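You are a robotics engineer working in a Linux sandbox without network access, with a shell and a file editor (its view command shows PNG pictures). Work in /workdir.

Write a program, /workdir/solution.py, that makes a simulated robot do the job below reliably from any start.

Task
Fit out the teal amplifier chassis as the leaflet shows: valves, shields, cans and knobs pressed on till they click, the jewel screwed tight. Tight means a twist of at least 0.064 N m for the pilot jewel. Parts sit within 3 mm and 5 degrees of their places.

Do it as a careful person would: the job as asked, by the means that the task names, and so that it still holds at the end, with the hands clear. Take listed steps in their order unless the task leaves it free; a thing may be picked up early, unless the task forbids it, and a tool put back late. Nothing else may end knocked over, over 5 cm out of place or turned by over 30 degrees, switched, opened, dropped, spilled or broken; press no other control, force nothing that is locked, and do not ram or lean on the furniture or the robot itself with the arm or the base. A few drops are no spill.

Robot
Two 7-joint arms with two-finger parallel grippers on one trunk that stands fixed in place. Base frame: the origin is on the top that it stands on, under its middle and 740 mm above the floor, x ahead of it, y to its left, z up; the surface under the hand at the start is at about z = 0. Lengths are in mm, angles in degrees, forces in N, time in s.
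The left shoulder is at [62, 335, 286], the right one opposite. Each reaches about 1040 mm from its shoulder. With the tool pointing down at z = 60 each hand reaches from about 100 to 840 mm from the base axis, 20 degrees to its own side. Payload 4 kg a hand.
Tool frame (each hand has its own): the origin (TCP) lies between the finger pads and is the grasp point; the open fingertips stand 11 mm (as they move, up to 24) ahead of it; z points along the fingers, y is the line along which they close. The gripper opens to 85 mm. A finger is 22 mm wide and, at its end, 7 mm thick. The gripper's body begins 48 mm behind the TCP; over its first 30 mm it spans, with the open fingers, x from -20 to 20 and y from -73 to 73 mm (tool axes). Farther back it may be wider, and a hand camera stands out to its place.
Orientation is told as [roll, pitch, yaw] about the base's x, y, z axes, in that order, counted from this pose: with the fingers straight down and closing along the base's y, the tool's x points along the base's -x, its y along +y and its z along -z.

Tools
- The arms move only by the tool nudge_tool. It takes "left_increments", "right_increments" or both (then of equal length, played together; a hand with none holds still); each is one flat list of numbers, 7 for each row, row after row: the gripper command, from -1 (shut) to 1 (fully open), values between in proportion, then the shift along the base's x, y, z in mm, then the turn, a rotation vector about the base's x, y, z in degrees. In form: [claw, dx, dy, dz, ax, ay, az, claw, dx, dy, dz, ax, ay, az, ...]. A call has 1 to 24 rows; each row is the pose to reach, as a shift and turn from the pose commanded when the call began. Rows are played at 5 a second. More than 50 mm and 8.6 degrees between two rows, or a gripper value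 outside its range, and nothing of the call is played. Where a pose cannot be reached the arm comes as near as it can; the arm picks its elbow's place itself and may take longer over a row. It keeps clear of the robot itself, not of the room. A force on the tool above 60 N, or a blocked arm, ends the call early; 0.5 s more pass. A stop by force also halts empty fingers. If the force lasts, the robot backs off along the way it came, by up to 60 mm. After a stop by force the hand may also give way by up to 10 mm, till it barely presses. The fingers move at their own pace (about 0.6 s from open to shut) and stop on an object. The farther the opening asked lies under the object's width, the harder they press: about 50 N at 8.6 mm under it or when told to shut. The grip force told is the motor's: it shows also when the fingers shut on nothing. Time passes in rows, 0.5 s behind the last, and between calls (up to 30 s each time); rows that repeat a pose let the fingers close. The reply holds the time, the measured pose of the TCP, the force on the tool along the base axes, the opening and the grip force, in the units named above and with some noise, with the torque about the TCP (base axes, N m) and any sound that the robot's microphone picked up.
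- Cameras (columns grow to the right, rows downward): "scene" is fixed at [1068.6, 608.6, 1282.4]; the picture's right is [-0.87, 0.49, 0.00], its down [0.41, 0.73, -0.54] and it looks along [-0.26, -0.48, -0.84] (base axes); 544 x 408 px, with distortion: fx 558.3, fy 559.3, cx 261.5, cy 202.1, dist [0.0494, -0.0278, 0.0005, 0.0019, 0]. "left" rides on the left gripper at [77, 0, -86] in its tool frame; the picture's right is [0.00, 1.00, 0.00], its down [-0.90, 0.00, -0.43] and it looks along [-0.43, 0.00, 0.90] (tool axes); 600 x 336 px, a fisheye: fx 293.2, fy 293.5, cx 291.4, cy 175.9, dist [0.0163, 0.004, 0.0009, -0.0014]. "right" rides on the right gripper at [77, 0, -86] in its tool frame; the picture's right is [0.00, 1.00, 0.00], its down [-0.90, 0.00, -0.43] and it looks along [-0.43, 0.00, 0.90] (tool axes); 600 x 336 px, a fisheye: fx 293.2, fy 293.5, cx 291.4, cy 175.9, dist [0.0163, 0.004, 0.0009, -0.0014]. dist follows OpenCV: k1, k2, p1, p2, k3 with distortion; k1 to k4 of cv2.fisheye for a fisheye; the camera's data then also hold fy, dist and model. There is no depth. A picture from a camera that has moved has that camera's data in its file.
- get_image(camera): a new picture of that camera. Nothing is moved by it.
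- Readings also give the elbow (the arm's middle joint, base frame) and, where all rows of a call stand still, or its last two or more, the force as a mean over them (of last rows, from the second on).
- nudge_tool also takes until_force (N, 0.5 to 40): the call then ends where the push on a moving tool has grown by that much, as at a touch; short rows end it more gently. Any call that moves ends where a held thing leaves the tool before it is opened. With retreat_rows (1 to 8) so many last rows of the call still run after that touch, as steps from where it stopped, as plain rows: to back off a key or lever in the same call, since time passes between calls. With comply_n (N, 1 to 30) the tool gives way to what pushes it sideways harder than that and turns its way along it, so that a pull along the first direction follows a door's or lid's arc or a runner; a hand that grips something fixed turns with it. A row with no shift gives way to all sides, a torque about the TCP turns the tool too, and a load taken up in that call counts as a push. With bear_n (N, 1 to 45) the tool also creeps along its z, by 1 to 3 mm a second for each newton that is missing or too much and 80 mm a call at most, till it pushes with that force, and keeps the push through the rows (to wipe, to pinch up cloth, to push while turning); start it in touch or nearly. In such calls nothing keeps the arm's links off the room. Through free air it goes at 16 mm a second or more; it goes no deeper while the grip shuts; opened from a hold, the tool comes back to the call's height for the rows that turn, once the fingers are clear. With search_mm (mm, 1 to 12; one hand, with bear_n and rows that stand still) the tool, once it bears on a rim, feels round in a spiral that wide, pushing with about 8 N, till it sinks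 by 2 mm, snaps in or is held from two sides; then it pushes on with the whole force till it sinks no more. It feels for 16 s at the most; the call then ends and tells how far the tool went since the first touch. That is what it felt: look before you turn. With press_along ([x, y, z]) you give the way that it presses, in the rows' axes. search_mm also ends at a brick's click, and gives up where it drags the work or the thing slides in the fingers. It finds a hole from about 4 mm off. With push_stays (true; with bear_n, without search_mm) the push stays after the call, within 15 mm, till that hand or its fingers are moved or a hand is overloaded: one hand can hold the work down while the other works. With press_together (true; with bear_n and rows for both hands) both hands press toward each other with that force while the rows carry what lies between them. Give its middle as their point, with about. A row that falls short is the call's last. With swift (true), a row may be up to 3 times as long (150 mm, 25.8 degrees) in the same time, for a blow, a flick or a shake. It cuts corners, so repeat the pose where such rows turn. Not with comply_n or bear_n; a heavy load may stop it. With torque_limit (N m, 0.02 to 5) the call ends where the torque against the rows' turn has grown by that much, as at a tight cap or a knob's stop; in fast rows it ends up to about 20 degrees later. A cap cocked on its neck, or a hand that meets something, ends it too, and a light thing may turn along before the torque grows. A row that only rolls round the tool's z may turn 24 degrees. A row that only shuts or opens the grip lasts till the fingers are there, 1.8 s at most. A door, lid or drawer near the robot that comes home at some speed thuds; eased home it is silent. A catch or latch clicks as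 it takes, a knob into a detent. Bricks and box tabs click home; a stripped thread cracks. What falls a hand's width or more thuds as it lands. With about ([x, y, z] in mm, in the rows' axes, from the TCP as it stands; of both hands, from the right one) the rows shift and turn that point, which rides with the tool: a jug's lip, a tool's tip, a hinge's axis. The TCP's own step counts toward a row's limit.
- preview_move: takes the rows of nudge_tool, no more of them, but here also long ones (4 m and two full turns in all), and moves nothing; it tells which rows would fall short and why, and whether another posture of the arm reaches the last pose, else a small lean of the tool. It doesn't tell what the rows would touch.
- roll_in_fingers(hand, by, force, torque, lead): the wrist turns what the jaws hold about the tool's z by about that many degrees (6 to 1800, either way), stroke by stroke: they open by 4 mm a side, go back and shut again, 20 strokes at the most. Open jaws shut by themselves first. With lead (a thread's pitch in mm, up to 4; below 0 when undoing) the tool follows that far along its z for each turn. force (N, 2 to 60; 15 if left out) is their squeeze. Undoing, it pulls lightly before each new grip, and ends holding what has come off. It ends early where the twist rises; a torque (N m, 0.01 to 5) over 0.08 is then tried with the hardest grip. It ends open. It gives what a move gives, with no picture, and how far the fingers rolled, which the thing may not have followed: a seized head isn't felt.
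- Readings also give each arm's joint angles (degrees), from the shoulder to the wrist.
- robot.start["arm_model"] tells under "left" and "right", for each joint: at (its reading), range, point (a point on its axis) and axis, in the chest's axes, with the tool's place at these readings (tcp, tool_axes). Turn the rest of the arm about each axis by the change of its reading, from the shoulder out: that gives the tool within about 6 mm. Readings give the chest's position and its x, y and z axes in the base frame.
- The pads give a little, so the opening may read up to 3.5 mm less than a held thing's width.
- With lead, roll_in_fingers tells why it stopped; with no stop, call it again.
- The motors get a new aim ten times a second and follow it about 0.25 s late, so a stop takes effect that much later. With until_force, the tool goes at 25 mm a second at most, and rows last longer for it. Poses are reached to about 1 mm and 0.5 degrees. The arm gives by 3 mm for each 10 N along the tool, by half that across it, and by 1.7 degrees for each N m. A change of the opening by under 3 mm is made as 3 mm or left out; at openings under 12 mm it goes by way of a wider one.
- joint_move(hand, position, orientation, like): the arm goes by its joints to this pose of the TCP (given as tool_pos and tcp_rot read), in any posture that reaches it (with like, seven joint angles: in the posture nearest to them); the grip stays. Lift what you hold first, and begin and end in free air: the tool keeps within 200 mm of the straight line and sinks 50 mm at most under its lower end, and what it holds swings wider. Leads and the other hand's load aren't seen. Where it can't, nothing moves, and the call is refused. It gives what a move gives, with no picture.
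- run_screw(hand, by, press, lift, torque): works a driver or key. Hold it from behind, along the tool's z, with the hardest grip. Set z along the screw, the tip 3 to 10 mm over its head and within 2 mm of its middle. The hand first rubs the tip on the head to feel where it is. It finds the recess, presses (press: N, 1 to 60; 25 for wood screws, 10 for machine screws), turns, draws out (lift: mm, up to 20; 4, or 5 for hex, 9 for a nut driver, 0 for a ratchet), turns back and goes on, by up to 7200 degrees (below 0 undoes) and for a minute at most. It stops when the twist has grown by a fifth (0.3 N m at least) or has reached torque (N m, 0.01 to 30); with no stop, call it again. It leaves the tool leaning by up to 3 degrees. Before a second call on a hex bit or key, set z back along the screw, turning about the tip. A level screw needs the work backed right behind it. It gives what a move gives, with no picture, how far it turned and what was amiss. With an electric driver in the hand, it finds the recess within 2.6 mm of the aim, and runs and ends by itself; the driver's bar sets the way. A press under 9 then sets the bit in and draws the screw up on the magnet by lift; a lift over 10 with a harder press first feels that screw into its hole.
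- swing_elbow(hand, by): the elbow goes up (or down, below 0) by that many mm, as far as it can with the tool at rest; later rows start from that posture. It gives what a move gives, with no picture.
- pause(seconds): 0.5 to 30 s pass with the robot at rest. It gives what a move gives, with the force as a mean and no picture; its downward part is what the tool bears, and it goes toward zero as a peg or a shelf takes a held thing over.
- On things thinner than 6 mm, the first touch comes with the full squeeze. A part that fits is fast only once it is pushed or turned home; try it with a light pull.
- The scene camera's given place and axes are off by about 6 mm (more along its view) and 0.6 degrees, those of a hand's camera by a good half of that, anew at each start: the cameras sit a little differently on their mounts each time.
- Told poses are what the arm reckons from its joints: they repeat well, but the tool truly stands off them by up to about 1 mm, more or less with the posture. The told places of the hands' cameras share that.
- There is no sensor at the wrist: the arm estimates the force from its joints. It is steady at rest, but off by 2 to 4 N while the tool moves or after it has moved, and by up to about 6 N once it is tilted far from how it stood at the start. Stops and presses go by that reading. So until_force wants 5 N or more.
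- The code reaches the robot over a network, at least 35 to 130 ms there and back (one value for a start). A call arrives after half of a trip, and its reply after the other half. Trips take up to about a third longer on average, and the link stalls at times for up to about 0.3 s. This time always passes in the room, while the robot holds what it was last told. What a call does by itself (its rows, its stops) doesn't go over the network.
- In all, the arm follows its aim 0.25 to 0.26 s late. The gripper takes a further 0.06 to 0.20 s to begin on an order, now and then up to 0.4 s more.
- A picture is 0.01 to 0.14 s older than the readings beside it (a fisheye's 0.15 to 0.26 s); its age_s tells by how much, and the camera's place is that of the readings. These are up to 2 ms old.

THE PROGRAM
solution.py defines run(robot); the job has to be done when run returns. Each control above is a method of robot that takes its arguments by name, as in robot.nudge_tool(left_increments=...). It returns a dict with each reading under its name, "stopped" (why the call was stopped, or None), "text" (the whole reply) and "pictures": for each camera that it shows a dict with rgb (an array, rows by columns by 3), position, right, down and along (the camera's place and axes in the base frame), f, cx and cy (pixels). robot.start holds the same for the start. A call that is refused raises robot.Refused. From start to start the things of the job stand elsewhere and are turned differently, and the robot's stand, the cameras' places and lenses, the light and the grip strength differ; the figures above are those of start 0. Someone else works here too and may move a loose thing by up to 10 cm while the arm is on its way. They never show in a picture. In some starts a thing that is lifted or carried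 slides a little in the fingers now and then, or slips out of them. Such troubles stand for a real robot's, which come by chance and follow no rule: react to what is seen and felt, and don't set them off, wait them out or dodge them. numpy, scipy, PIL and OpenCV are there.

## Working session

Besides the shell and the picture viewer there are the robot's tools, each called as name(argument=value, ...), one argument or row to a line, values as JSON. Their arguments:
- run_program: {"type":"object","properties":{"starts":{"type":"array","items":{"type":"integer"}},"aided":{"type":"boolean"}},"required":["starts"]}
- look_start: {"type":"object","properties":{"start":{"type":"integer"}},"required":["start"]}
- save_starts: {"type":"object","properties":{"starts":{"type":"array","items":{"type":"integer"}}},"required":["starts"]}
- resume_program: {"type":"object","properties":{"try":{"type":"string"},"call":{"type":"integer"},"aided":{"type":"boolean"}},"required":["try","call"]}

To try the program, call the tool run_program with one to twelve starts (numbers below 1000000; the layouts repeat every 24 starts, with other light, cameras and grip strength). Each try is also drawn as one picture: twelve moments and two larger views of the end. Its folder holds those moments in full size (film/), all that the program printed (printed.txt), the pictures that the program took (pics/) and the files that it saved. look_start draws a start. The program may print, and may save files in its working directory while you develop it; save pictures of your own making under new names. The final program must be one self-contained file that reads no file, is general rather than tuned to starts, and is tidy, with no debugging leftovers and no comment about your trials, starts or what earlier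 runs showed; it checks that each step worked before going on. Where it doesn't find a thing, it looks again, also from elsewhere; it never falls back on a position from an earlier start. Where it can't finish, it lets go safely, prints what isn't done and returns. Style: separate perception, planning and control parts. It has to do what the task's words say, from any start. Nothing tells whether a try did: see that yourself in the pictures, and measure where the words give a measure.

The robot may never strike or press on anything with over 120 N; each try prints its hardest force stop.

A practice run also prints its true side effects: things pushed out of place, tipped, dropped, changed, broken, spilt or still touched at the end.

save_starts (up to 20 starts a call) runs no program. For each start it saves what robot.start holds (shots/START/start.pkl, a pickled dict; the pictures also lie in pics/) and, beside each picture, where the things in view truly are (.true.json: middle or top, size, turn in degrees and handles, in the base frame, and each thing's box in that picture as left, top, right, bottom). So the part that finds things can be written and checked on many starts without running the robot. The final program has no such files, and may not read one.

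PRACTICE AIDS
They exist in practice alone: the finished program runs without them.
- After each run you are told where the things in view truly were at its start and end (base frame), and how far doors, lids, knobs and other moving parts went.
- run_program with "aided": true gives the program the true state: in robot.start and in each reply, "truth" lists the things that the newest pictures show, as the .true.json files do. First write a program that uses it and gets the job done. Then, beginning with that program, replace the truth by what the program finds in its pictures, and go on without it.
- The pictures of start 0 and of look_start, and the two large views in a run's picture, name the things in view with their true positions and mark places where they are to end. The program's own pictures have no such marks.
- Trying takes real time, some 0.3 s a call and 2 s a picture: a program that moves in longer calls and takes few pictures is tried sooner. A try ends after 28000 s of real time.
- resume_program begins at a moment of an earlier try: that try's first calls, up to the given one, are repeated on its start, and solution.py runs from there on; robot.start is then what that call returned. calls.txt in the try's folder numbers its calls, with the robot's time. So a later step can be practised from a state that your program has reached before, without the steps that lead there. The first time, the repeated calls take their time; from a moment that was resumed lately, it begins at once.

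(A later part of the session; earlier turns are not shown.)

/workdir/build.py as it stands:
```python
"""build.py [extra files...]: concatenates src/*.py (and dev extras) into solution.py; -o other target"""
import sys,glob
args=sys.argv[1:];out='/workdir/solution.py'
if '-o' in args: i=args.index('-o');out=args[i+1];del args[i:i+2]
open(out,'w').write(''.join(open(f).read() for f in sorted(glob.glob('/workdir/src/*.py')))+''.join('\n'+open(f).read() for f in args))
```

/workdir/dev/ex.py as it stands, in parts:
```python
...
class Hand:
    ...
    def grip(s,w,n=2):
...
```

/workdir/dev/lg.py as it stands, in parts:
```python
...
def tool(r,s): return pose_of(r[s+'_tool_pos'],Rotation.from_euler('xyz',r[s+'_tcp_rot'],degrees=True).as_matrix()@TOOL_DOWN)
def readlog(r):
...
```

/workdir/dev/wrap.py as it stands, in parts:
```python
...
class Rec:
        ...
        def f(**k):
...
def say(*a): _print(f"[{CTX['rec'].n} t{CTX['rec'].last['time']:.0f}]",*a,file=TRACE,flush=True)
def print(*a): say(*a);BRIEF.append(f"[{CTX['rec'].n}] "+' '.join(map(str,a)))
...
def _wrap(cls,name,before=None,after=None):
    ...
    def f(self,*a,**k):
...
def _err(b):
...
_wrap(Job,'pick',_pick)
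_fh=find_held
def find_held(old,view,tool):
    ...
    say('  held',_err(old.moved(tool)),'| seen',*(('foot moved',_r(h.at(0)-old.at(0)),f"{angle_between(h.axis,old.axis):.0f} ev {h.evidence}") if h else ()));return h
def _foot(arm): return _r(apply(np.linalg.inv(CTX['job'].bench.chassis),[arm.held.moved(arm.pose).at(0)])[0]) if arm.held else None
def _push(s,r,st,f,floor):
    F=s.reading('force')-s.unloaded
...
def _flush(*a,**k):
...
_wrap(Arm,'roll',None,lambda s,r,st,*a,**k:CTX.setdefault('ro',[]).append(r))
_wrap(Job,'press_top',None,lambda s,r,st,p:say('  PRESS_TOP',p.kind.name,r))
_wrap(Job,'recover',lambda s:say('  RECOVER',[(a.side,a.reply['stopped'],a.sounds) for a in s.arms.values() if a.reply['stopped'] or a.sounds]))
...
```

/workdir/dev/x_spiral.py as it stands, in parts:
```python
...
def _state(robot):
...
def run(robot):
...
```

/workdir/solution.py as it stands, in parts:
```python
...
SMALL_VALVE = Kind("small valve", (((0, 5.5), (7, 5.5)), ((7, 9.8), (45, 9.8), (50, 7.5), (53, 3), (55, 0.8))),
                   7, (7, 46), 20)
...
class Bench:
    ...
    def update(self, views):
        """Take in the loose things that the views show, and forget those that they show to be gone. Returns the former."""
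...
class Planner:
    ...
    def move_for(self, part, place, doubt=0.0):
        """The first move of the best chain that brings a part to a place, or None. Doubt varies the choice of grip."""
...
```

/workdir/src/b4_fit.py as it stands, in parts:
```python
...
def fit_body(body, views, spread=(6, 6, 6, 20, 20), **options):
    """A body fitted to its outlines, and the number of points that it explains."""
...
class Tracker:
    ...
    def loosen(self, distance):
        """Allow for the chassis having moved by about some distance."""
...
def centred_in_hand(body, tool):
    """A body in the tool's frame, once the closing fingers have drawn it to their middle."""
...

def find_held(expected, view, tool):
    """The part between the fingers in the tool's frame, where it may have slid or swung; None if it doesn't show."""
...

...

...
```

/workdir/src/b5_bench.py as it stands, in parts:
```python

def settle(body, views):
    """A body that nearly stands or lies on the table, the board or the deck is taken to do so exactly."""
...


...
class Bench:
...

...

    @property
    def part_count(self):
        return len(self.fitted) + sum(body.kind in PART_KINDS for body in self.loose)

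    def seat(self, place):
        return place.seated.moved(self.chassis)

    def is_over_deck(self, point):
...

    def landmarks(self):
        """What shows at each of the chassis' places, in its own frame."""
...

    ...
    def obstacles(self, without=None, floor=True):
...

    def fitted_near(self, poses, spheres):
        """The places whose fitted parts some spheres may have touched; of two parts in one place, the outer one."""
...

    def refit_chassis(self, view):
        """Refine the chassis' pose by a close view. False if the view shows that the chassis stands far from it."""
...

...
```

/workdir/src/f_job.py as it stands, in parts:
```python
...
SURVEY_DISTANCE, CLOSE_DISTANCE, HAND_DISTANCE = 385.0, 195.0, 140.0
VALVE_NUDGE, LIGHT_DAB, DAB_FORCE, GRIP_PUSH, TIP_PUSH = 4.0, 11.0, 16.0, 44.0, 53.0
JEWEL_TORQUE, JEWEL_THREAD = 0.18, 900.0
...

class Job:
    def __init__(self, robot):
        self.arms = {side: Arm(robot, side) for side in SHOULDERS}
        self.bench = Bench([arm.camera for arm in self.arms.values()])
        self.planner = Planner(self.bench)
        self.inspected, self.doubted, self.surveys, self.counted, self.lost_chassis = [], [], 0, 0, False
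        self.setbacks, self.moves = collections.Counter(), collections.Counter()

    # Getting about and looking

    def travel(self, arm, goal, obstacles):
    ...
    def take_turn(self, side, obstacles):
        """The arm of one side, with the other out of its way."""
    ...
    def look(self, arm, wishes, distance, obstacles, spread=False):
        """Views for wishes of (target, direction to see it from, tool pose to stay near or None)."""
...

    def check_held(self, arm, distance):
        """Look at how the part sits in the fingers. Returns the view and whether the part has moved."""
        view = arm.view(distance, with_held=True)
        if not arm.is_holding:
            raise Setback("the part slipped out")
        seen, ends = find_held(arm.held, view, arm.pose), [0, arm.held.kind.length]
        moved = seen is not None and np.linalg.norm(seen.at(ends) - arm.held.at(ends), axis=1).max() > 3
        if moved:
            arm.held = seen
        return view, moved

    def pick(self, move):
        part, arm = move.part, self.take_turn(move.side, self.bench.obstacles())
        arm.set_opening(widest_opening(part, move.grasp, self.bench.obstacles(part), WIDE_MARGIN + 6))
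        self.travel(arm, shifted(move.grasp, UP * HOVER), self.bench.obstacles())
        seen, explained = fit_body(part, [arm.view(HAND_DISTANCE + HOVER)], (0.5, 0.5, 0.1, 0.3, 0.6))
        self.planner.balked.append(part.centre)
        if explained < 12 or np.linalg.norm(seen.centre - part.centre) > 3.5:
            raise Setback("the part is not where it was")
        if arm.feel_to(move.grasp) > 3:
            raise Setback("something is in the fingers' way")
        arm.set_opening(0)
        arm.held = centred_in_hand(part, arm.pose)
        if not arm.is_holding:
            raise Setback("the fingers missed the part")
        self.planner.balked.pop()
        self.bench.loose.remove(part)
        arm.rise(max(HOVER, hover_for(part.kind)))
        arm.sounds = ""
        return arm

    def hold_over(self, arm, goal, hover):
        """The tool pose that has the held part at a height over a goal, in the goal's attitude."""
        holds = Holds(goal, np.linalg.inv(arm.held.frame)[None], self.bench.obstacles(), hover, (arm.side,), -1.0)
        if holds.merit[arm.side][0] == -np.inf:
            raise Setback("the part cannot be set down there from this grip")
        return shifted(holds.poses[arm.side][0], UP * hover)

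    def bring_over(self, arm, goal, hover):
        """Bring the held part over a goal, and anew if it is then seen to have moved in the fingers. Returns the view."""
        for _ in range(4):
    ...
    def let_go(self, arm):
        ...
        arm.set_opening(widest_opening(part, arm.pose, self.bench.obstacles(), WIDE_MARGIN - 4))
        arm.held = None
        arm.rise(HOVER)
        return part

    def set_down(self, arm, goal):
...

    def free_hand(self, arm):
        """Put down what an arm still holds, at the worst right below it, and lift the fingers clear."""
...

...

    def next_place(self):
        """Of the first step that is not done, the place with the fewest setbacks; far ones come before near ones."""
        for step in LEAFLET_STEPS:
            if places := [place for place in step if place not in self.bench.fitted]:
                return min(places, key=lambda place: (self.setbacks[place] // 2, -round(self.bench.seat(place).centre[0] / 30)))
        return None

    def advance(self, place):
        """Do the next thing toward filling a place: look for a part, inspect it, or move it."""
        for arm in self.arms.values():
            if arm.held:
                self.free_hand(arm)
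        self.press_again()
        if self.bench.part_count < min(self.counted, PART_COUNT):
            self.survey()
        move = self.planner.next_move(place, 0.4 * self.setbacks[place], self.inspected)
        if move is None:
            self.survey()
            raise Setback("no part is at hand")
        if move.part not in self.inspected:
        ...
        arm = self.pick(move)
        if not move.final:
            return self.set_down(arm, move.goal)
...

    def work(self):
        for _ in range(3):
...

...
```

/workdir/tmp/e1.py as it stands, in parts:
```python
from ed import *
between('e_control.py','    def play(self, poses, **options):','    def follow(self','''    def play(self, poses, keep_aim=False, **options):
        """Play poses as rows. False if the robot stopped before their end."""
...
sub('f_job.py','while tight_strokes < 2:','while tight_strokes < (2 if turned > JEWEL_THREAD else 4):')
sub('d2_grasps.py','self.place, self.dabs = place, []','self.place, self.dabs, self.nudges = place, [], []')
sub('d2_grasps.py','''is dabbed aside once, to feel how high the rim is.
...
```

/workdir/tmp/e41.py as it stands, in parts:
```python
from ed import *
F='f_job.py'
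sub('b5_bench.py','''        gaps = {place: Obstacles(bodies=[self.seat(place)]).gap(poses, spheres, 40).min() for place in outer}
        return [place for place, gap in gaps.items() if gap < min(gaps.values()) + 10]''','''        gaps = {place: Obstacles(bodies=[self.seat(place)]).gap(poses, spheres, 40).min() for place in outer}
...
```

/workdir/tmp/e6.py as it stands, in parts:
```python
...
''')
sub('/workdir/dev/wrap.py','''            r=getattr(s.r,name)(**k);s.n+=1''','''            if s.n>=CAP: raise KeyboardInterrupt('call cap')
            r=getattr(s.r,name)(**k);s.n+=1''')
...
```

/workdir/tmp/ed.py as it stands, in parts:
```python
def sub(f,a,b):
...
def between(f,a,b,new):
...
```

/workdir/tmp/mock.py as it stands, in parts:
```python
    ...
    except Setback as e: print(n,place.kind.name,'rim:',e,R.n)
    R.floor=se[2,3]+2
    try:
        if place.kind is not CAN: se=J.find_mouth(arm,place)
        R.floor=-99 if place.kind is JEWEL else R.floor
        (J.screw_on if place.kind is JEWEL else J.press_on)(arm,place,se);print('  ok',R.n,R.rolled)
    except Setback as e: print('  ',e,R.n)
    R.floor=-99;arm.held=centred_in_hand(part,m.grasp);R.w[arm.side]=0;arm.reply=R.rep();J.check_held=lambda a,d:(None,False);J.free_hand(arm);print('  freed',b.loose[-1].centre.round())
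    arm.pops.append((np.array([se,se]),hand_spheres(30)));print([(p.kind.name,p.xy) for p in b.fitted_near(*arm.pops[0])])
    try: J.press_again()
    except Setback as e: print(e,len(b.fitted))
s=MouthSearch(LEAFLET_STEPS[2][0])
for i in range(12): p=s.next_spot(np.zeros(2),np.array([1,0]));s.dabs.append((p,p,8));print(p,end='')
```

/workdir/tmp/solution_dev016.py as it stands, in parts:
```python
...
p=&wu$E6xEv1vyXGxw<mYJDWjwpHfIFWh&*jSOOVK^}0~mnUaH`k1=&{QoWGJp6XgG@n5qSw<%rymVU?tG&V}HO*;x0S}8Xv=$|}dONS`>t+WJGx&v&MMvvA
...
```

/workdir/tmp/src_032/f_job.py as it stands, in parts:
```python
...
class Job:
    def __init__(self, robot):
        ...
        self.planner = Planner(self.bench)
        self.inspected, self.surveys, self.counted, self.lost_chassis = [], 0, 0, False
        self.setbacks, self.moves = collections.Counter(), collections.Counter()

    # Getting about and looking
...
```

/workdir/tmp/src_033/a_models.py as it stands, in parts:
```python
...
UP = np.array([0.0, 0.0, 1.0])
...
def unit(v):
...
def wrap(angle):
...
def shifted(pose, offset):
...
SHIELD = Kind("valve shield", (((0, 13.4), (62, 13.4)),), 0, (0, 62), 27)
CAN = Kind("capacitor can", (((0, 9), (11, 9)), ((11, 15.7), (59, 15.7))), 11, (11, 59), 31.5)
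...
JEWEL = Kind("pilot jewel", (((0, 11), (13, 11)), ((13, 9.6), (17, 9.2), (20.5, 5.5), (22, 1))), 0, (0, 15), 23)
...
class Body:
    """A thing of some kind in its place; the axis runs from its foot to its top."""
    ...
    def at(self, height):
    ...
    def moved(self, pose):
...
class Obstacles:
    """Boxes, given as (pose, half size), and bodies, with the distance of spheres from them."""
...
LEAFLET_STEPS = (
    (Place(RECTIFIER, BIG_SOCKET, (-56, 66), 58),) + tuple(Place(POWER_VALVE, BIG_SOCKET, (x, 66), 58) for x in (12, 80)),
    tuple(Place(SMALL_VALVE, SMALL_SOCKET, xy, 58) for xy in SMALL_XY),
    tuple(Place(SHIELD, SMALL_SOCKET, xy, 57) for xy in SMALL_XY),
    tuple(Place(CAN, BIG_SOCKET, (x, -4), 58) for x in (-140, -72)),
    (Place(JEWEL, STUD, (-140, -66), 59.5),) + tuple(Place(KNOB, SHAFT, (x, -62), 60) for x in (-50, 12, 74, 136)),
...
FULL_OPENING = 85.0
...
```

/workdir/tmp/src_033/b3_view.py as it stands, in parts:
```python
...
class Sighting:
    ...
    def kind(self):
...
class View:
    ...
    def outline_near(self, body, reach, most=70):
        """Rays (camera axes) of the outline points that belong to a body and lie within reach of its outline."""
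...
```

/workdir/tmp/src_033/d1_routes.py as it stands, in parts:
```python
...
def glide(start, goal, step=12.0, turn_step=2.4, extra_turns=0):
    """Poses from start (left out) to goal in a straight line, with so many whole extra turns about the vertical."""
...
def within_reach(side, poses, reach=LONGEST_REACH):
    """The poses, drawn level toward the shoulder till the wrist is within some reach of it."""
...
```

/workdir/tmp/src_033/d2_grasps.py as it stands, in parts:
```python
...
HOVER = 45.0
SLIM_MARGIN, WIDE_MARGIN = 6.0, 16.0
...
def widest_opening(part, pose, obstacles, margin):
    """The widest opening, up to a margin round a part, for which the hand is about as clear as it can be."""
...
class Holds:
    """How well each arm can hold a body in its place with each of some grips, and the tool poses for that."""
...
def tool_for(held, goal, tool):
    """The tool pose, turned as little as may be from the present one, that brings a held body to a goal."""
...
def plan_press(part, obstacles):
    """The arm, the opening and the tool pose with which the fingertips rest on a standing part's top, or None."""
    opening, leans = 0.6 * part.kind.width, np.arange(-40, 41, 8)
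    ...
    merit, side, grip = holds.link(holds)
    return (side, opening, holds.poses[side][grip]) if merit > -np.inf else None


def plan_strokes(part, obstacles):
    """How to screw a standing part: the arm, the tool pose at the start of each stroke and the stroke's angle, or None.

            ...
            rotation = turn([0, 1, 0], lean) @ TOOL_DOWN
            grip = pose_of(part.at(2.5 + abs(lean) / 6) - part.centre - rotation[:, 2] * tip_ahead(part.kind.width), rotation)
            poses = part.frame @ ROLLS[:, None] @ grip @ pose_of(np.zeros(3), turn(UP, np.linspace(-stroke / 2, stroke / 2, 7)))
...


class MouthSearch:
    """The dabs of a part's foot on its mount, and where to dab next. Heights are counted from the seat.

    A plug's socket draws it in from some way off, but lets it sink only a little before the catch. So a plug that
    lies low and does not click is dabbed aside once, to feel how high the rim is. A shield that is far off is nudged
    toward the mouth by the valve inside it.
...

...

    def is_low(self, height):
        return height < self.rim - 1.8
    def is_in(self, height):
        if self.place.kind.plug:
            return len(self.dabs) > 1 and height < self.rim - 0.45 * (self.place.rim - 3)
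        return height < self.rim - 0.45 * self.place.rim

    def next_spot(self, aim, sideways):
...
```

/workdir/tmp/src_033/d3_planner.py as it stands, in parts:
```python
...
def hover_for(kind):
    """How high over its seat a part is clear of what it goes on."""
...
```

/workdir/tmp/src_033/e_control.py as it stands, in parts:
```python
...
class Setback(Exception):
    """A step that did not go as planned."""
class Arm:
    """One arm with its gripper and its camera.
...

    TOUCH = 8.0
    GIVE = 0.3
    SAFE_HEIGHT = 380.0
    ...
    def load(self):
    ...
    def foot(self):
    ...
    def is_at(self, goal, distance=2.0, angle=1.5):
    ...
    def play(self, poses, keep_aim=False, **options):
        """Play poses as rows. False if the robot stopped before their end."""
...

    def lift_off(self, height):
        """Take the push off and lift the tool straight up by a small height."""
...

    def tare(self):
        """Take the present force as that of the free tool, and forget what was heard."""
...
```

```bash
cd /workdir && grep -h "PRESS_TOP" runs/033*/trace.txt | sed 's/.*PRESS_TOP//; s/np.float64//' | sort | awk '{printf "%s | ", $0}' | cut -c1-2500; echo; cat > tmp/lf.py <<'E'
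import sys;sys.path.insert(0,'/workdir/dev')
from lg import *
out=[]
for r in sorted(glob.glob('/workdir/runs/033*')):
    L=[e for e in readlog(r)['log'] if 'pic' not in e]
    base=None
    for a,e in zip(L,L[1:]):
        s=e['side'];k=e['k']
        if e['stack'].endswith('dab') and not a['stack'].endswith('dab'): base=np.array(a['r'][s+'_force'])
        if e['stack'].endswith('dab') and s+'_increments' in k and len(k[s+'_increments'])==14 and k[s+'_increments'][3]>2 and 'until_force' not in k:
            out.append(np.round(np.array(e['r'][s+'_force'])-base,1))
out=np.array(out);print(len(out),np.percentile(out[:,2],[0,1,5,25,50,75,95,100]),np.percentile(np.hypot(out[:,0],out[:,1]),[50,90,99]))
E
python3 tmp/lf.py; cat dev/x_spiral.py
```

```text
 control knob (True, (-2.171571858252264)) |  power valve (False, (-12.554483735400026)) |  rectifier valve (False, (-12.917779827896851)) |  small valve (False, (-11.234002522358665)) |  valve shield (False, (-0.23105758238423846)) |  valve shield (False, (-0.4148060602203145)) |  valve shield (False, (-0.4310575823842555)) |  valve shield (False, (-0.5148060602203088)) |  valve shield (True, (-2.736016720525811)) |  valve shield (True, (-3.0310575823842214)) | 

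347 [-8.4   -3.454 -2.7   -1.7   -0.9   -0.2    0.77   3.5  ] [1.28062485 3.19436674 4.64871041]
import pickle,os,glob
def _state(robot):
    k=int(os.getcwd().split('start')[-1].split('_')[0]);D=pickle.load(open(f'/workdir/runs/033_start{k}/log.pkl','rb'));e=D['log'][{77:463,81:442,74:562}[k]-1]
    prev=[q for q in D['log'] if 'pic' not in q and q['n']<e['n']][-1]['r'];robot.start.update({k:v for k,v in {**D['start'],**prev}.items() if k not in robot.start})
    J=Job(robot);b=J.bench;b.chassis,b.board,b.scenery=e['chassis'],e['board'],e['scenery'];BY={k.name:k for k in KINDS}
    b.loose=[Body(BY[k],*q) for k,*q in e['loose']];b.fitted=[p for k,xy in e['fitted'] for st in LEAFLET_STEPS for p in st if p.kind.name==k and p.xy==xy]
    arm=J.arms[e['side']];arm.camera.mount=e['mount'];arm.held=Body(BY[e['held'][0]],*e['held'][1:3]);arm.opening=0
    place=min((p for st in LEAFLET_STEPS for p in st if p.kind is arm.held.kind),key=lambda p:np.linalg.norm(b.seat(p).centre[:2]-arm.foot[:2]))
    return J,arm,place
def run(robot):
    R=lambda v,n=1:np.round(np.asarray(v,float),n).tolist()
    J,arm,place=_state(robot);seat=J.bench.seat(place);seated=tool_for(arm.held,seat,arm.pose);arm.tare()
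    def tr():
        T=[t for t in arm.reply['truth'] if t['name'] in('valve shield','small valve') and np.linalg.norm(t['centre'][:2]-seat.centre[:2])<15]
        return [(t['name'][0],R(t['centre']-seat.centre,0),t['tilt']) for t in T]
    for off in OFFS:
        arm.sounds='';arm.feel_to(shifted(seated,(*off,place.rim+4)),keep_aim=True);a=R(arm.foot-seat.at(0));l=R(arm.load,0)
        arm.push(6,seated[2,3]-5);t=arm.reply['time'];b=R(arm.foot-seat.at(0));arm.feel_round(RAD,BEAR)
        print(off,a,l,b,'->',R(arm.foot-seat.at(0)),R(arm.load,0),round(arm.reply['time']-t),arm.sounds,tr(),(arm.reply['stopped'] or '')[:90])
        if 'snap' in arm.sounds: break
        arm.rise(20);print('    ',R(arm.load,0),arm.sounds,tr())
OFFS=[(0,0),(1.5,0),(-1.5,0),(0,1.5),(0,-1.5),(2,2),(-2,-2),(2,-2),(-2,2)];RAD=4;BEAR=9
```

```bash
cd /workdir && grep -B7 -A4 -E "PRESS_TOP (power|rect|small)" runs/033*/trace.txt | cut -c1-230 | sed 's#runs/033_##; s#/trace.txt##'
```

```text
start81-[681 t1290]   held err [-1.3, -0.9, 0.7] tilt 0/1 | seen foot moved [-0.9, 0.0, 1.1] 1 ev 56
start81-[681 t1290]   refit True [0.1, 0.3] 1.5
start81-[699 t1312] valve shield: something is in the part's way
start81-[699 t1312]   RECOVER [('right', None, 'heard: snap')]
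start81-[703 t1322]   held err [-13.5, 5.8, 7.6] tilt 0/17 | seen foot moved [0.7, -0.0, -0.6] 0 ev 38
start81-[706 t1326]   pushes 2 [126.3,3.0,65.7]@15/2 [125.3,5.8,65.4]@14/3
start81-[714 t1349]   pushes 1 124.2@0/1
start81:[715 t1350]   PRESS_TOP small valve (False, np.float64(-11.234002522358665))
start81-[715 t1350] valve shield: a fitted part has come off
start81-[715 t1350]   RECOVER [('right', None, 'heard: snapheard: pop')]
start81-[732 t1396] PICK left power valve [673.0, 100.0, 104.0] err [-0.7, -1.5, -0.5] tilt 0/0 sure 3.9 lean 15 grip 15 merit 1.1 -> ('UP', [778.0, 223.0, 59.0])
start81-[740 t1429]   held err [-1.2, 0.7, -1.2] tilt 0/1 | seen foot moved [0.0, -0.0, 0.3] 0 ev 45
start81-[747 t1445]   pushes 1 144.6@-1/1
start81:[748 t1446]   PRESS_TOP rectifier valve (False, np.float64(-12.917779827896851))
start81-[748 t1446] small valve: a fitted part has come off
start81-[748 t1446]   RECOVER [('right', None, 'heard: snapheard: pop')]
start81-[754 t1461]   pushes 1 159.7@0/1
start81:[755 t1462]   PRESS_TOP power valve (False, np.float64(-12.554483735400026))
start81-[755 t1462] rectifier valve: a fitted part has come off
start81-[755 t1462]   RECOVER [('right', None, 'heard: snapheard: pop')]
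start81-[763 t1503] PICK left power valve [738.0, 109.0, 104.0] err [-2.3, -1.4, -2.5] tilt 0/4 sure 3.8 lean 15 grip 15 merit 11.8 -> SEAT
start81-[772 t1540]   held err [-0.8, 1.1, -2.2] tilt 0/4 | seen foot moved [1.0, -0.0, 0.4] 1 ev 40
```

```bash
cd /workdir/tmp && cat > e40.py <<'E'
from ed import *
between('b4_fit.py','def find_held(','def settle(','''def find_slide(part, view):
    """How far a held part has slid down from where it is thought to be; 0 unless the view shows that clearly."""
    drops = np.arange(-2, 27, 2)
    support = np.array([len(view.outline_near(Body(part.kind, part.centre - UP * drop, part.axis), 1.8, 1000)) for drop in drops])
    lower = drops >= 4
    return drops[lower][np.argmax(support[lower])] if support[lower].max() > 1.3 * support[~lower].max() + 15 else 0


''')
sub('b5_bench.py','''    def landmarks(self):''','''    def part_in(self, place):
        """The loose part that stands in the mouth of a place's mount, or None."""
        offsets = {part: part.centre - self.seat(place).centre for part in self.loose if part.kind is place.kind}
        return next((part for part, offset in offsets.items() if np.hypot(*offset[:2]) < 5 and offset[2] < 5), None)

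    def landmarks(self):''')
between('b5_bench.py','    def fitted_near(','    def refit_chassis(','''    def loosen_near(self, poses, spheres):
        """Count as loose again the fitted parts that some spheres may have touched; of two in one place, the outer one."""
        outer = [place for place in {place.xy: place for place in self.fitted}.values()
                 if place.kind is not JEWEL and not any(map(self.seat(place).overlaps, self.loose))]
        gaps = [Obstacles(bodies=[self.seat(place)]).gap(poses, spheres, 40).min() for place in outer]
        for place, gap in zip(outer, gaps):
            if gap < max(min(gaps), 0) + 10:
                self.fitted.remove(place)
                self.loose.append(self.seat(place))

''')
sub('d2_grasps.py','part.at(2.5 + abs(lean) / 6)','part.at(4 + abs(lean) / 6)')
sub('d2_grasps.py','''    A plug's socket draws it in from some way off, but lets it sink only a little before the catch. So a plug that
    lies low and does not click is dabbed aside once, to feel how high the rim is.''','''    A socket draws a plug in from some way off, but may let it sink only a little before the catch. So a plug that
    lies a little low and does not click is dabbed aside once, to feel how high the rim is.''')
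sub('d2_grasps.py','''            return len(self.dabs) > 1 and height < self.rim - 0.45 * (self.place.rim - 3)
''','''            return height < self.rim - (0.45 * (self.place.rim - 3) if len(self.dabs) > 1 else 5.5)
''')
sub('e_control.py','''    TOUCH = 8.0
''','''    TOUCH, CATCH = 8.0, 12.0
''')
between('e_control.py','    def lift_off(','    def tare(','''    def relax(self):
        """Take any push off the tool."""
        if self.aim is not None:
            self.play([self.pose] * 2, keep_aim=True)

    def lift_off(self, height):
        """Lift the relaxed tool straight up, gently. False if what it holds is caught."""
        poses = within_reach(self.side, glide(self.commanded, shifted(self.commanded, UP * height), 4))
        return self.play(poses, keep_aim=True, until_force=min(self.CATCH + max(self.load[2], 0), 40))

    def feel_to(self, goal, step=4.0, force=TOUCH, **options):
        """Go straight to a pose but stop at a touch. Returns how far short of it the tool is."""
        self.play(glide(self.commanded, goal, step), until_force=force, **options)
        return np.linalg.norm(self.pose[:3, 3] - goal[:3, 3])

    def set_opening(self, opening):
        self.relax()
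        self.opening = float(min(opening, FULL_OPENING))
        self.play([self.commanded] * 2)

''')
between('f_job.py','    def check_held(','    def free_hand(','''    def check_held(self, arm, distance):
        """Look whether the part still sits in the fingers as it did. Returns the view."""
        view, part = arm.view(distance, with_held=True), arm.held.moved(arm.pose)
        if not arm.is_holding:
            raise Setback("the part slipped out")
        if drop := find_slide(part, view):
            arm.held = Body(part.kind, part.centre - UP * drop, part.axis).moved(np.linalg.inv(arm.pose))
            raise Setback("the part has slid in the fingers")
        return view

    def let_go(self, arm):
        """Open the fingers and lift them. Returns the part as it was held last."""
        part = arm.held.moved(arm.pose)
        arm.set_opening(widest_opening(part, arm.pose, self.bench.obstacles(), WIDE_MARGIN - 4))
        arm.held = None
        arm.rise(HOVER)
        return part

    def lift(self, arm, height):
        """Lift a part that is on the chassis. One that is caught there is let go."""
        arm.relax()
        free = arm.lift_off(height)
        if not arm.is_holding:
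            raise Setback("the part slipped out")
        if not free:
            self.bench.loose.append(self.let_go(arm))
            raise Setback("the part is caught")
        if arm.pops:
            raise Setback("a part was heard to come off")

    def pick(self, move):
        part, arm = move.part, self.take_turn(move.side, self.bench.obstacles())
        arm.set_opening(widest_opening(part, move.grasp, self.bench.obstacles(part), WIDE_MARGIN + 6))
        self.travel(arm, shifted(move.grasp, UP * HOVER), self.bench.obstacles())
        arm.tare()
        seen, explained = fit_body(part, [arm.view(HAND_DISTANCE + HOVER)], (0.5, 0.5, 0.1, 0.3, 0.6))
        self.planner.balked.append(part.centre)
        if explained < 12 or np.linalg.norm(seen.centre - part.centre) > 3.5:
            raise Setback("the part is not where it was")
        if arm.feel_to(move.grasp) > 3:
            raise Setback("something is in the fingers' way")
        arm.set_opening(0)
        arm.held = centred_in_hand(part, arm.pose)
        if not arm.is_holding:
            raise Setback("the fingers missed the part")
        self.planner.balked.pop()
        self.bench.loose.remove(part)
        if self.bench.is_over_deck(part.centre):
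            self.lift(arm, max(HOVER, hover_for(part.kind)))
        else:
            arm.rise(max(HOVER, hover_for(part.kind)))
        return arm

    def hold_over(self, arm, goal, hover):
        """The tool pose that has the held part at a height over a goal, in the goal's attitude."""
        holds = Holds(goal, np.linalg.inv(arm.held.frame)[None], self.bench.obstacles(), hover, (arm.side,), -1.0)
        if holds.merit[arm.side][0] == -np.inf:
            raise Setback("the part cannot be set down there from this grip")
        return shifted(holds.poses[arm.side][0], UP * hover)

    def bring_over(self, arm, goal, hover):
        """Bring the held part to some height over a goal. Returns the view from there."""
        self.travel(arm, self.hold_over(arm, goal, hover), self.bench.obstacles())
        return self.check_held(arm, HAND_DISTANCE)

    def set_down(self, arm, goal):
        self.bring_over(arm, goal, 25)
        target = tool_for(arm.held, goal, arm.pose)
        arm.follow([glide(arm.pose, shifted(target, UP * 10))])
        arm.feel_to(shifted(target, UP * -26), 1.5)
        self.bench.loose.append(Body(goal.kind, self.let_go(arm).centre, goal.axis, 1.0))

    # Fitting parts

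    def refit_chassis(self, view):
        self.lost_chassis = not self.bench.refit_chassis(view)
        if self.lost_chassis:
            raise Setback("the chassis is not where it was")

    def height_over(self, arm, place):
        """How high the held part's foot is over its seat."""
        return arm.foot[2] - self.bench.seat(place).at(0)[2]

    def line_up(self, arm, place):
        """Bring the held part over its place, looking from high above and from close by. Returns the seated tool pose."""
        hover = hover_for(place.kind)
        high = shifted(self.hold_over(arm, self.bench.seat(place), hover), UP * (100 - hover))
        self.travel(arm, within_reach(arm.side, high, 715), self.bench.obstacles())
        self.refit_chassis(self.check_held(arm, HAND_DISTANCE + 30))
        self.refit_chassis(self.bring_over(arm, self.bench.seat(place), hover))
        return tool_for(arm.held, self.bench.seat(place), arm.pose)

    def dab(self, arm, search, seated):
        """Set the held part on its mount at the search's next spot. Whether it has gone in; if not, it is lifted again."""
        place, aim, floor = search.place, self.bench.seat(search.place).centre[:2], seated[2, 3] - 5
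        spot = search.next_spot(aim, seated[:2, 1])
        touch = VALVE_RUB if place.kind is SHIELD else Arm.TOUCH
        if arm.feel_to(shifted(seated, (*(spot - aim), search.clearance)), force=touch, keep_aim=True) > 5:
            raise Setback("something is in the part's way")
        if place.kind is SHIELD and np.hypot(*arm.load[:2]) > VALVE_NUDGE:
            search.nudges.append((spot, unit(arm.load[:2])))
            return False
        arm.push(PLUG_DAB if place.kind.plug else LIGHT_DAB, floor)
        height = self.height_over(arm, place)
        if place.kind.plug and search.is_low(height):
            arm.push(PLUG_DAB + 12, floor)
        elif not (place.kind.plug or search.is_in(height) or "snap" in arm.sounds):
            search.dabs.append((spot, spot, height))
            arm.feel_round(2.5 if place.kind is SHIELD else 4, LIGHT_DAB - 1)
            height = self.height_over(arm, place)
        search.dabs.append((spot, arm.foot[:2], height))
        arm.relax()
        if "snap" in arm.sounds:
            return True
        if height < -4.5:
            raise Setback("the part has come adrift")
        if not search.is_in(height):
            self.lift(arm, search.clearance - height)
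        return search.is_in(height)

    def lift_clear(self, arm, place):
        if arm.is_holding and (lacking := hover_for(place.kind) - self.height_over(arm, place)) > 2:
            self.lift(arm, lacking)

    def find_mouth(self, arm, place):
        """Dab the held part on its mount till it sinks in, with a new look after some dabs. Returns the seated tool pose."""
        search = MouthSearch(place)
        for _ in range(DAB_ROUNDS):
            seated = self.line_up(arm, place)
            arm.tare()
            if any(self.dab(arm, search, seated) for _ in range(PLUG_DABS if place.kind.plug else RUBS)):
                return seated
            self.lift_clear(arm, place)
            self.bench.tracker.loosen(1.5)
        raise Setback("the part did not find the mouth of its mount")

    def insert(self, arm, place):
        """Put the held part into its mount's mouth and press it by the grip. Unless it clicks, it is left standing loose."""
        try:
            seated = self.find_mouth(arm, place)
            if place.kind is not JEWEL:
                arm.push(GRIP_PUSH, seated[2, 3] - 6)
            arm.relax()
            off = arm.foot - self.bench.seat(place).at(0)
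            if "snap" not in arm.sounds and max(np.hypot(*off[:2]), off[2]) > 7:
                raise Setback("the part is not in the mouth of its mount")
        except Setback:
            self.lift_clear(arm, place)
            raise
        self.let_go(arm)
        if "snap" in arm.sounds and off[2] < 3.5 and place.kind is not JEWEL:
            self.bench.fitted.append(place)
        else:
            self.bench.loose.append(self.bench.seat(place))
        self.fastenings[place] = 0

    def come_over(self, side, pose, opening):
        """Bring an empty hand over a tool pose on the chassis and look. Returns the arm and that pose, corrected."""
        arm, chassis = self.take_turn(side, self.bench.obstacles()), self.bench.chassis
        self.travel(arm, shifted(pose, UP * 22), self.bench.obstacles())
        self.refit_chassis(arm.view(CLOSE_DISTANCE - 30))
        pose = self.bench.chassis @ np.linalg.inv(chassis) @ pose
        arm.follow([glide(arm.pose, shifted(pose, UP * 22))])
        arm.set_opening(opening)
        arm.tare()
        return arm, pose

    def press_top(self, seat, obstacles):
        """Press a part that stands at a seat with the fingertips, till it clicks or is felt to be home already."""
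        plan = plan_press(seat, obstacles)
        if plan is None:
            raise Setback("the part's top is out of reach")
        arm, touch = self.come_over(*plan)
        arm.feel_to(shifted(touch, UP * -10), 2)
        arm.push(TIP_PUSH, touch[2, 3] - 9)
        height = arm.pose[2, 3] - touch[2, 3]
        arm.rise(HOVER)
        if not (height < 3 if "snap" in arm.sounds else -7 < height < 1.5):
            raise Setback("the part did not click")

    def screw_on(self, seat, obstacles):
        """Turn the jewel on, stroke by stroke, till it is found tight twice running, or more often if that is early."""
        plan = plan_strokes(seat, obstacles)
        if plan is None:
            raise Setback("there is no room to turn the jewel")
        side, start, stroke = plan
        arm, start = self.come_over(side, start, JEWEL.width + 10)
        if arm.feel_to(start) > 3:
            raise Setback("something is in the fingers' way")
        turned, tight_strokes = 0, 0
        while tight_strokes < (2 if turned > JEWEL_THREAD else 4):
            if turned > 2500:
                raise Setback("the jewel does not come tight")
            arm.follow([glide(arm.pose, start)])
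            angle, tight = arm.roll(stroke, JEWEL_TORQUE)
            turned, tight_strokes = turned + max(angle, 5), (tight_strokes + 1) * tight
        arm.rise(HOVER)

    def fasten(self, place, part):
        """Make fast a part that stands loose in its place."""
        self.fastenings[place] += 1
        (self.screw_on if place.kind is JEWEL else self.press_top)(self.bench.seat(place), self.bench.obstacles(part))
        self.bench.loose.remove(part)
        self.bench.fitted.append(place)
        self.fastenings[place] = 0

    # Setbacks

''')
sub('d2_grasps.py','''    """The arm, the opening and the tool pose with which the fingertips rest on a standing part's top, or None."""''','''    """The arm, the tool pose and the opening with which the fingertips rest on a standing part's top, or None."""''')
sub('d2_grasps.py','return (side, opening, holds.poses[side][grip]) if','return (side, holds.poses[side][grip], opening) if')
sub('d2_grasps.py','''    def is_low(self''','''    @property
    def clearance(self):
        return max(self.rim, self.place.rim) + 4

    def is_low(self''')
sub('f_job.py','''            arm.held = None
            arm.rise(HOVER)

    def recover''','''            arm.held = None
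            arm.rise(2 * HOVER)

    def recover''')
between('f_job.py','    def next_place(','        if self.bench.part_count <','''    def next_place(self):
        """A place of the first step that is not done: one that is begun, else one with few setbacks, far ones first."""
        for arm in self.arms.values():
            while arm.pops:
                self.bench.loosen_near(*arm.pops.pop())
        for step in LEAFLET_STEPS:
            if places := [place for place in step if place not in self.bench.fitted]:
                return min(places, key=lambda place: (self.bench.part_in(place) is None, self.setbacks[place] // 2,
                                                      -round(self.bench.seat(place).centre[0] / 30)))
        return None

    def advance(self, place):
        """Do the next thing toward filling a place: make its part fast, or look for a part, inspect it or move it."""
        for arm in self.arms.values():
            if arm.held:
                self.free_hand(arm)
        if (part := self.bench.part_in(place)) and self.fastenings[place] < MOST_FASTENINGS:
            return self.fasten(place, part)
''')
between('f_job.py','        if not move.final:','    def work(','''        return self.insert(arm, place) if move.final else self.set_down(arm, move.goal)

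''')
between('f_job.py','VALVE_NUDGE, LIGHT_DAB','\n\nclass Job','''VALVE_NUDGE, VALVE_RUB, LIGHT_DAB, PLUG_DAB, GRIP_PUSH, TIP_PUSH = 4.0, 14.0, 11.0, 16.0, 44.0, 53.0
JEWEL_TORQUE, JEWEL_THREAD = 0.18, 900.0
DAB_ROUNDS, PLUG_DABS, RUBS = 2, 6, 3
MOST_FASTENINGS, MOST_SETBACKS, MOST_MOVES = 2, 10, 30
''')
between('f_job.py','        self.inspected, self.doubted','\n    # Getting about','''        self.inspected, self.surveys, self.counted, self.lost_chassis = [], 0, 0, False
        self.setbacks, self.moves, self.fastenings = collections.Counter(), collections.Counter(), collections.Counter()
''')
E
python3 e40.py && sed -n '/^    def advance/,/^    def work/p' ../src/f_job.py
```

```text
Traceback (most recent call last):
  File "/workdir/tmp/e40.py", line 2, in <module>
    between('b4_fit.py','def find_held(','def settle(','''def find_slide(part, view):
    ~~~~~~~^^^^^^^^^^^^^^^^^^^^^^^^^^^^^^^^^^^^^^^^^^^^^^^^^^^^^^^^^^^^^^^^^^^^^^^^^^
  File "/workdir/tmp/ed.py", line 6, in between
    s=open(f).read();assert s.count(a)==1,(f,a,s.count(a));i=s.index(a);j=s.index(b,i+1) if b else len(s);open(f,'w').write(s[:i]+new+s[j:])
                                                                          ~~~~~~~^^^^^^^
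ValueError: substring not found
```

```bash
cd /workdir/tmp && head -c 60 ../src/b5_bench.py | od -c | head -2; python3 - <<'E'
s=open('e40.py').read()
s=s.replace("between('b4_fit.py','def find_held(','def settle(',","between('b4_fit.py','def find_held(',None,").replace("+ 15 else 0\n\n\n''')","+ 15 else 0\n''')")
open('e40.py','w').write(s)
E
python3 e40.py && sed -n '/^    def advance/,/^    def work/p' ../src/f_job.py
```

```text
0000000  \n  \n   d   e   f       s   e   t   t   l   e   (   b   o   d
0000020   y   ,       v   i   e   w   s   )   :  \n                   "
    def advance(self, place):
        """Do the next thing toward filling a place: make its part fast, or look for a part, inspect it or move it."""
        for arm in self.arms.values():
            if arm.held:
                self.free_hand(arm)
        if (part := self.bench.part_in(place)) and self.fastenings[place] < MOST_FASTENINGS:
            return self.fasten(place, part)
        if self.bench.part_count < min(self.counted, PART_COUNT):
            self.survey()
        move = self.planner.next_move(place, 0.4 * self.setbacks[place], self.inspected)
        if move is None:
            self.survey()
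            raise Setback("no part is at hand")
        if move.part not in self.inspected:
            return self.inspect(move.side, move.part)
        self.inspected = []
        arm = self.pick(move)
        return self.insert(arm, place) if move.final else self.set_down(arm, move.goal)

    def work(self):
```

```bash
cd /workdir/tmp && cat > q.py <<'E'
import sys;sys.path.insert(0,'/workdir/dev')
from lg import *
W=[];
for r in sorted(glob.glob('/workdir/runs/033*')):
    L=readlog(r)['log'];w=[e['r'][e['side']+'_width'] for e in L if e['name']=='roll_in_fingers'];W+=w;print(r[-2:],min(w),max(w),len(w),end=' | ')
e=[e for e in L if e['name']=='roll_in_fingers'][-1];print(e['r']['text'][-900:])
E
python3 q.py
```

```text
72 32.0 34.1 14 | 73 33.6 34.4 13 | 74 32.3 34.9 49 | 75 32.3 32.3 13 | 76 34.6 34.9 13 | 77 34.4 34.8 13 | 78 32.5 34.5 14 | 79 33.8 34.9 13 | 80 34.4 34.8 13 | 81 32.0 34.0 13 | 82 32.3 34.3 14 | 83 31.9 32.4 13 | time: 1615.6
left_tool_pos: [480.1, 559.4, 309.8]
left_tcp_rot: [0.1, 0.1, 179.9]
left_force: [0.9, -2.6, 0.1]
left_mean force: [0.91, -2.59, 0.13]
left_ft_torque: [0.38, 0.06, -0.09]
left_width: 38.4
left_gripper_force: 0.1
left_joint angles: [-22.0, 23.5, 10.8, 76.3, -4.5, 80.6, 32.8]
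left_elbow: [214.8, 398.0, 671.0]
right_tool_pos: [680.0, -132.6, 87.5]
right_tcp_rot: [0.0, 0.1, -136.8]
right_force: [0.6, 0.0, -0.9]
right_mean force: [0.65, 0.12, -0.82]
right_ft_torque: [0.02, 0.15, 0.06]
right_width: 32.4
right_gripper_force: 0.0
right_joint angles: [14.3, 58.3, -8.3, 52.8, 7.5, 69.1, 21.8]
right_elbow: [408.0, -246.9, 507.7]
chest position: [-0.2, 0.2, 285.8]
chest axes: [[1.0, 0.0, 0.0], [0.0, 1.0, 0.0], [0.0, 0.0, 1.0]]
fingers rolled: 2.0
strokes: 2
stopped: the twist at the wrist rose to the torque asked for
```

```bash
cd /workdir/tmp && cat > e41.py <<'E'
from ed import *
sub('e_control.py','''        if self.aim is not None:
            self.play([self.pose] * 2, keep_aim=True)''','''        if not self.is_at(self.commanded, 1.2, 180):
            self.play([self.pose] * 2, keep_aim=True)''')
sub('f_job.py','''            self.bench.loose.append(self.bench.seat(place))
        self.fastenings[place] = 0
''','''            self.bench.loose.append(self.bench.seat(place))
''')
sub('f_job.py','''        self.bench.fitted.append(place)
        self.fastenings[place] = 0
''','''        self.bench.fitted.append(place)
''')
sub('f_job.py','''        self.bench.loose.remove(part)
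        if self.bench.is_over_deck''','''        self.bench.loose.remove(part)
        self.fastenings.clear()
        if self.bench.is_over_deck''')
sub('f_job.py','''            turned, tight_strokes = turned + max''','''            if arm.opening < JEWEL.width + 5:
                raise Setback("the jewel is not between the fingers")
            turned, tight_strokes = turned + max''')
W='/workdir/dev/wrap.py'
between(W,'_fh=find_held','def _foot(','''_fh=find_slide
def find_slide(part,view):
    d=_fh(part,view);say('  held',_err(part),f'| SLIDE {d}' if d else '');return d
''')
sub(W,"_wrap(Job,'press_top',None,lambda s,r,st,p:say('  PRESS_TOP',p.kind.name,r))","_wrap(Job,'fasten',lambda s,p,q:say('  FASTEN',p.kind.name,p.xy,'top',p.seat+p.kind.length))\n_wrap(Arm,'lift_off',None,lambda s,r,st,h:CTX.setdefault('td',[]).append('CAUGHT') if not r else None)\n_wrap(Job,'line_up',_flush)\n_wrap(Job,'recover',_flush)")
E
python3 e41.py; cat t3.py | head -20; sed -i 's/^    R.floor=se\[2,3\]+2$/    R.floor=se[2,3]+2;J.refit_chassis=lambda v:None;Arm.view=lambda *a,**k:None/' mock.py; python3 - <<'E'
s=open('/workdir/tmp/mock.py').read()
a=s.index("        if place.kind is not CAN: se=");b=s.index("    except Setback as e: print('  ',e,R.n)")
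s=s[:a]+"        R.click=20 if n else 99;J.insert(arm,place);print('  inserted',place in b.fitted,R.n);R.floor=-99 if place.kind is JEWEL else R.floor+place.kind.length-15;R.grip=33 if place.kind is JEWEL else 0\n        if place not in b.fitted: J.advance(place);print('  ok',place in b.fitted,R.n,R.rolled)\n"+s[b:]
s=s.replace("arm.held=centred_in_hand(part,m.grasp);R.w[arm.side]=0;","arm.held=centred_in_hand(part,m.grasp);R.grip=place.kind.width;R.w[arm.side]=0;").replace("J.check_held=lambda a,d:(None,False)","J.check_held=lambda a,d:None")
a=s.index("print([(p.kind.name,p.xy) for p in b.fitted_near");b=s.index("s=MouthSearch")
s=s[:a]+"p=J.next_place();print('  next',p.kind.name,p.xy,len(b.fitted),[q.kind.name for q in b.loose])\n"+s[b:]
open('/workdir/tmp/mock.py','w').write(s)
E
python3 mock.py; tail -1 ../nets/n7.log
```

```text
import sys;sys.path.insert(0,'/workdir/dev')
from label import *
np.set_printoptions(suppress=True,precision=1,linewidth=180)
S=pickle.load(open('/workdir/tmp/scenes.pkl','rb'));L=pickle.load(open('/workdir/tmp/leaflet.pkl','rb'));MS=pickle.load(open('/workdir/tmp/matshift.pkl','rb'))
runs={num(r):r for r in glob.glob('/workdir/runs/01[0-2]_*')}
def bench_of(n):
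    b=Bench();b.chassis=pickle.load(open(runs[n]+'/cal.pkl','rb'))['chassis'];mat=np.add((640,10),MS[n]);b.board=level_pose(*mat,0)
    b.scenery=[(level_pose(*L[n][:3])@pose_of(np.zeros(3),turn([0,1,0],-27))@pose_of(UP*148.5,np.eye(3)),LEAFLET_HALF),(pose_of([285+MS[n][0],-415+MS[n][1],60],np.eye(3)),(125,105,90))]
    b.loose=[Body(BYNAME[k],np.array(p,float),a) for k,p,a,_ in S[n]]+[q for q in fixed_bodies(b.chassis,mat) if q.kind is LEAD_PLUG]
    return b
if __name__=='__main__':
  print([len(grips_of(k)[0]) for k in PART_KINDS])
  for n in map(int,sys.argv[1:]):
    b=bench_of(n);P=Planner(b);t=time.time();out=[]
    for step in LEAFLET_STEPS:
        for place in step:
            s=place.kind.name.split()[0][:3]+':'
            for it in range(5):
                ms=[m for m in [P.next_move(place,0,[])] if m]
                if not ms:
14500 4568 ce 0.6481 off 6.54 axis 0.308
Traceback (most recent call last):
  File "/workdir/tmp/mock.py", line 24, in <module>
    R=Fake();J=Job(R);b=bench_of(n);J.bench=b;J.planner=Planner(b);b.fitted=[p for st in LEAFLET_STEPS[:3] for p in st]+([] if place.kind is CAN else list(LEAFLET_STEPS[3]))
                        ~~~~~~~~^^^
  File "/workdir/tmp/t3.py", line 7, in bench_of
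    b=Bench();b.chassis=pickle.load(open(runs[n]+'/cal.pkl','rb'))['chassis'];mat=np.add((640,10),MS[n]);b.board=level_pose(*mat,0)
TypeError: Bench.__init__() missing 1 required positional argument: 'cameras'
```

```bash
cd /workdir/tmp && sed -i 's/b=Bench();/b=Bench([]);/' t3.py && sed -i 's/^    R.floor=se\[2,3\]+2;/    b.tracker=Tracker([]);R.floor=se[2,3]+2;/' mock.py && python3 mock.py
```

```text
0 capacitor can rim: the part did not find the mouth of its mount 79
  inserted False 99
  ok True 110 0
  freed [ 730. -510.    7.]
  next capacitor can (-140, -4) 9 ["test lead's plug", "test lead's plug", "test lead's plug", "test lead's plug", "test lead's plug", "test lead's plug", "test lead's plug", "test lead's plug", 'capacitor can']
0 pilot jewel rim: the part did not find the mouth of its mount 40
  inserted False 51
  ok True 82 1170.0
  freed [ 730. -510.    7.]
  next capacitor can (-140, -4) 11 ["test lead's plug", "test lead's plug", "test lead's plug", "test lead's plug", "test lead's plug", "test lead's plug", "test lead's plug", "test lead's plug", 'capacitor can']
0 control knob rim: the part did not find the mouth of its mount 41
  inserted False 59
   the part did not click 66
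  freed [545. -46.  70.]
  next capacitor can (-72, -4) 10 ["test lead's plug", "test lead's plug", "test lead's plug", "test lead's plug", "test lead's plug", "test lead's plug", "test lead's plug", "test lead's plug", 'control knob', 'capacitor can']
2 capacitor can rim: the part did not find the mouth of its mount 80
  inserted True 92
  freed [ 830. -410.    7.]
  next capacitor can (-140, -4) 9 ["test lead's plug", "test lead's plug", "test lead's plug", "test lead's plug", "test lead's plug", "test lead's plug", "test lead's plug", "test lead's plug", 'capacitor can']
2 pilot jewel rim: the part did not find the mouth of its mount 40
  inserted False 51
  ok True 143 1032.0
  freed [ 830. -410.    7.]
  next capacitor can (-140, -4) 10 ["test lead's plug", "test lead's plug", "test lead's plug", "test lead's plug", "test lead's plug", "test lead's plug", "test lead's plug", "test lead's plug", 'capacitor can', 'capacitor can']
2 control knob rim: the part did not find the mouth of its mount 40
  inserted True 55
  freed [ 830. -410.    7.]
  next control knob (-50, -62) 11 ["test lead's plug", "test lead's plug", "test lead's plug", "test lead's plug", "test lead's plug", "test lead's plug", "test lead's plug", "test lead's plug", 'control knob']
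[0. 0.][-1.  0.][1. 0.][ 0. -1.][0. 1.][-1. -1.][-1.  1.][ 1. -1.][1. 1.][-2.  -0.2][-0.2 -2. ][-0.2  2. ]
```

```bash
cd /workdir && python3 - <<'E'
s=open('dev/x_spiral.py').read()
open('dev/x_state.py','w').write(s[:s.index('def run(')].replace("robot.start.update({k:v for k,v in {**D['start'],**prev}.items() if k not in robot.start})","robot.start.update({k:v for k,v in {**D['start'],**prev}.items() if k not in robot.start})"))
open('dev/x_press.py','w').write('''def run(robot):
    J,arm,place=_state(robot);CTX['place']=place;b=J.bench
    def attempt(f,*a):
        try: f(*a);print('ok',f.__name__)
        except Setback as e:
            print('SETBACK',f.__name__,e);_flush()
    attempt(J.insert,arm,place);print(place in b.fitted)
    for p in [q for q in b.fitted if q.kind is not SMALL_VALVE or not any(r.kind is SHIELD and r.xy==q.xy for r in b.fitted)]:
        b.fitted.remove(p);part=b.seat(p);b.loose.append(part);CTX['place']=p;attempt(J.fasten,p,part)
        if p not in b.fitted: b.fitted.append(p);b.loose.remove(part)
    for p in (b.fitted[-1],LEAFLET_STEPS[0][2]):
        b.fitted.remove(p);part=b.seat(p);b.loose.append(part);CTX['place']=p
        m=J.planner.move_for(part,p)
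        if m: attempt(J.pick,m)
        if any(a.held for a in J.arms.values()): attempt(J.recover)
        q=J.next_place();print(q.kind.name,q.xy,b.part_in(q) is not None);attempt(J.advance,q)
''')
E
python3 build.py dev/x_state.py dev/x_press.py dev/wrap.py && python3 -m py_compile solution.py; sed -i "s/def _push(s,r,st,f,floor):/def _push(s,r,st,f,floor):/" dev/wrap.py; free -m
```

```text
               total        used        free      shared  buff/cache   available
Mem:            3984        1358        2221          13         660        2625
Swap:              0           0           0
```

resume_program(
  try="033_start77",
  call=463,
  aided=true,
)

```text
start 77: the program ran to its end; ended at 1278 s after 174 calls; force stops 0; side effects: none; picture: runs/040_start77/film.png
truly, at the start (base frame, mm): valve amplifier chassis middle [602.0, -9.0, 62.0], turned -88.0 degrees; small valve middle [713.0, 413.0, 10.0], turned -98.0 degrees; small valve middle [642.0, 407.0, 10.0], turned 101.0 degrees; small valve middle [519.0, 380.0, 22.0], turned -120.0 degrees; valve shield middle [526.0, 218.0, 25.0], turned -111.0 degrees; valve shield middle [721.0, 252.0, 25.0], turned -116.0 degrees; valve shield middle [446.0, -377.0, 13.0], turned 72.0 degrees; power valve middle [367.0, -232.0, 18.0], turned 145.0 degrees; power valve middle [525.0, 270.0, 60.0], turned -90.0 degrees; rectifier valve middle [540.0, -390.0, 23.0], turned -120.0 degrees; capacitor can middle [568.0, -309.0, 28.0], turned 135.0 degrees; capacitor can middle [736.0, -304.0, 28.0], turned 141.0 degrees; control knob middle [715.0, -398.0, 10.0], turned 6.0 degrees; control knob middle [819.0, -335.0, 10.0], turned 174.0 degrees; control knob middle [565.0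, 339.0, 22.0], turned -43.0 degrees; control knob middle [749.0, 319.0, 22.0], turned -126.0 degrees
truly, at the end (base frame, mm): valve amplifier chassis middle [603.0, -9.0, 62.0], turned -88.0 degrees; small valve middle [607.0, -71.0, 86.0], turned 149.0 degrees; small valve middle [609.0, -133.0, 86.0], turned -153.0 degrees; small valve middle [606.0, -9.0, 86.0], turned -139.0 degrees; valve shield middle [527.0, 218.0, 25.0], turned -111.0 degrees; valve shield middle [722.0, 253.0, 25.0], turned -116.0 degrees; valve shield middle [607.0, -11.0, 96.0], turned -162.0 degrees; power valve middle [758.0, -216.0, 59.0], turned 4.0 degrees; power valve middle [670.0, -19.0, 105.0], turned 175.0 degrees; rectifier valve middle [668.0, 49.0, 98.0], turned 158.0 degrees; capacitor can middle [568.0, -308.0, 28.0], turned 140.0 degrees; capacitor can middle [737.0, -304.0, 28.0], turned 141.0 degrees; control knob middle [715.0, -398.0, 10.0], turned 6.0 degrees; control knob middle [819.0, -335.0, 10.0], turned 174.0 degrees; control knob middle [566.0, 339.0, 22.0], turned -43.0 degrees; control knob middle [750.0, 319.0, 22.0], turned -126.0 degrees
[18] ok insert
[18] True
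[34] ok f
[53] ok f
[73] ok f
[90] SETBACK f the robot refused: row 1 steps farther than a row can; nothing moved
[91] SETBACK f the arm touched something on its way
[108] SETBACK f the robot refused: row 1 steps farther than a row can; nothing moved
[118] SETBACK f the part is caught
[118] rectifier valve (-56, 66) True
[136] ok f
[145] SETBACK f a part was heard to come off
[154] ok f
[154] rectifier valve (-56, 66) True
[172] ok f
[172] cpu 6 calls 172 pics 12 MB 200
```

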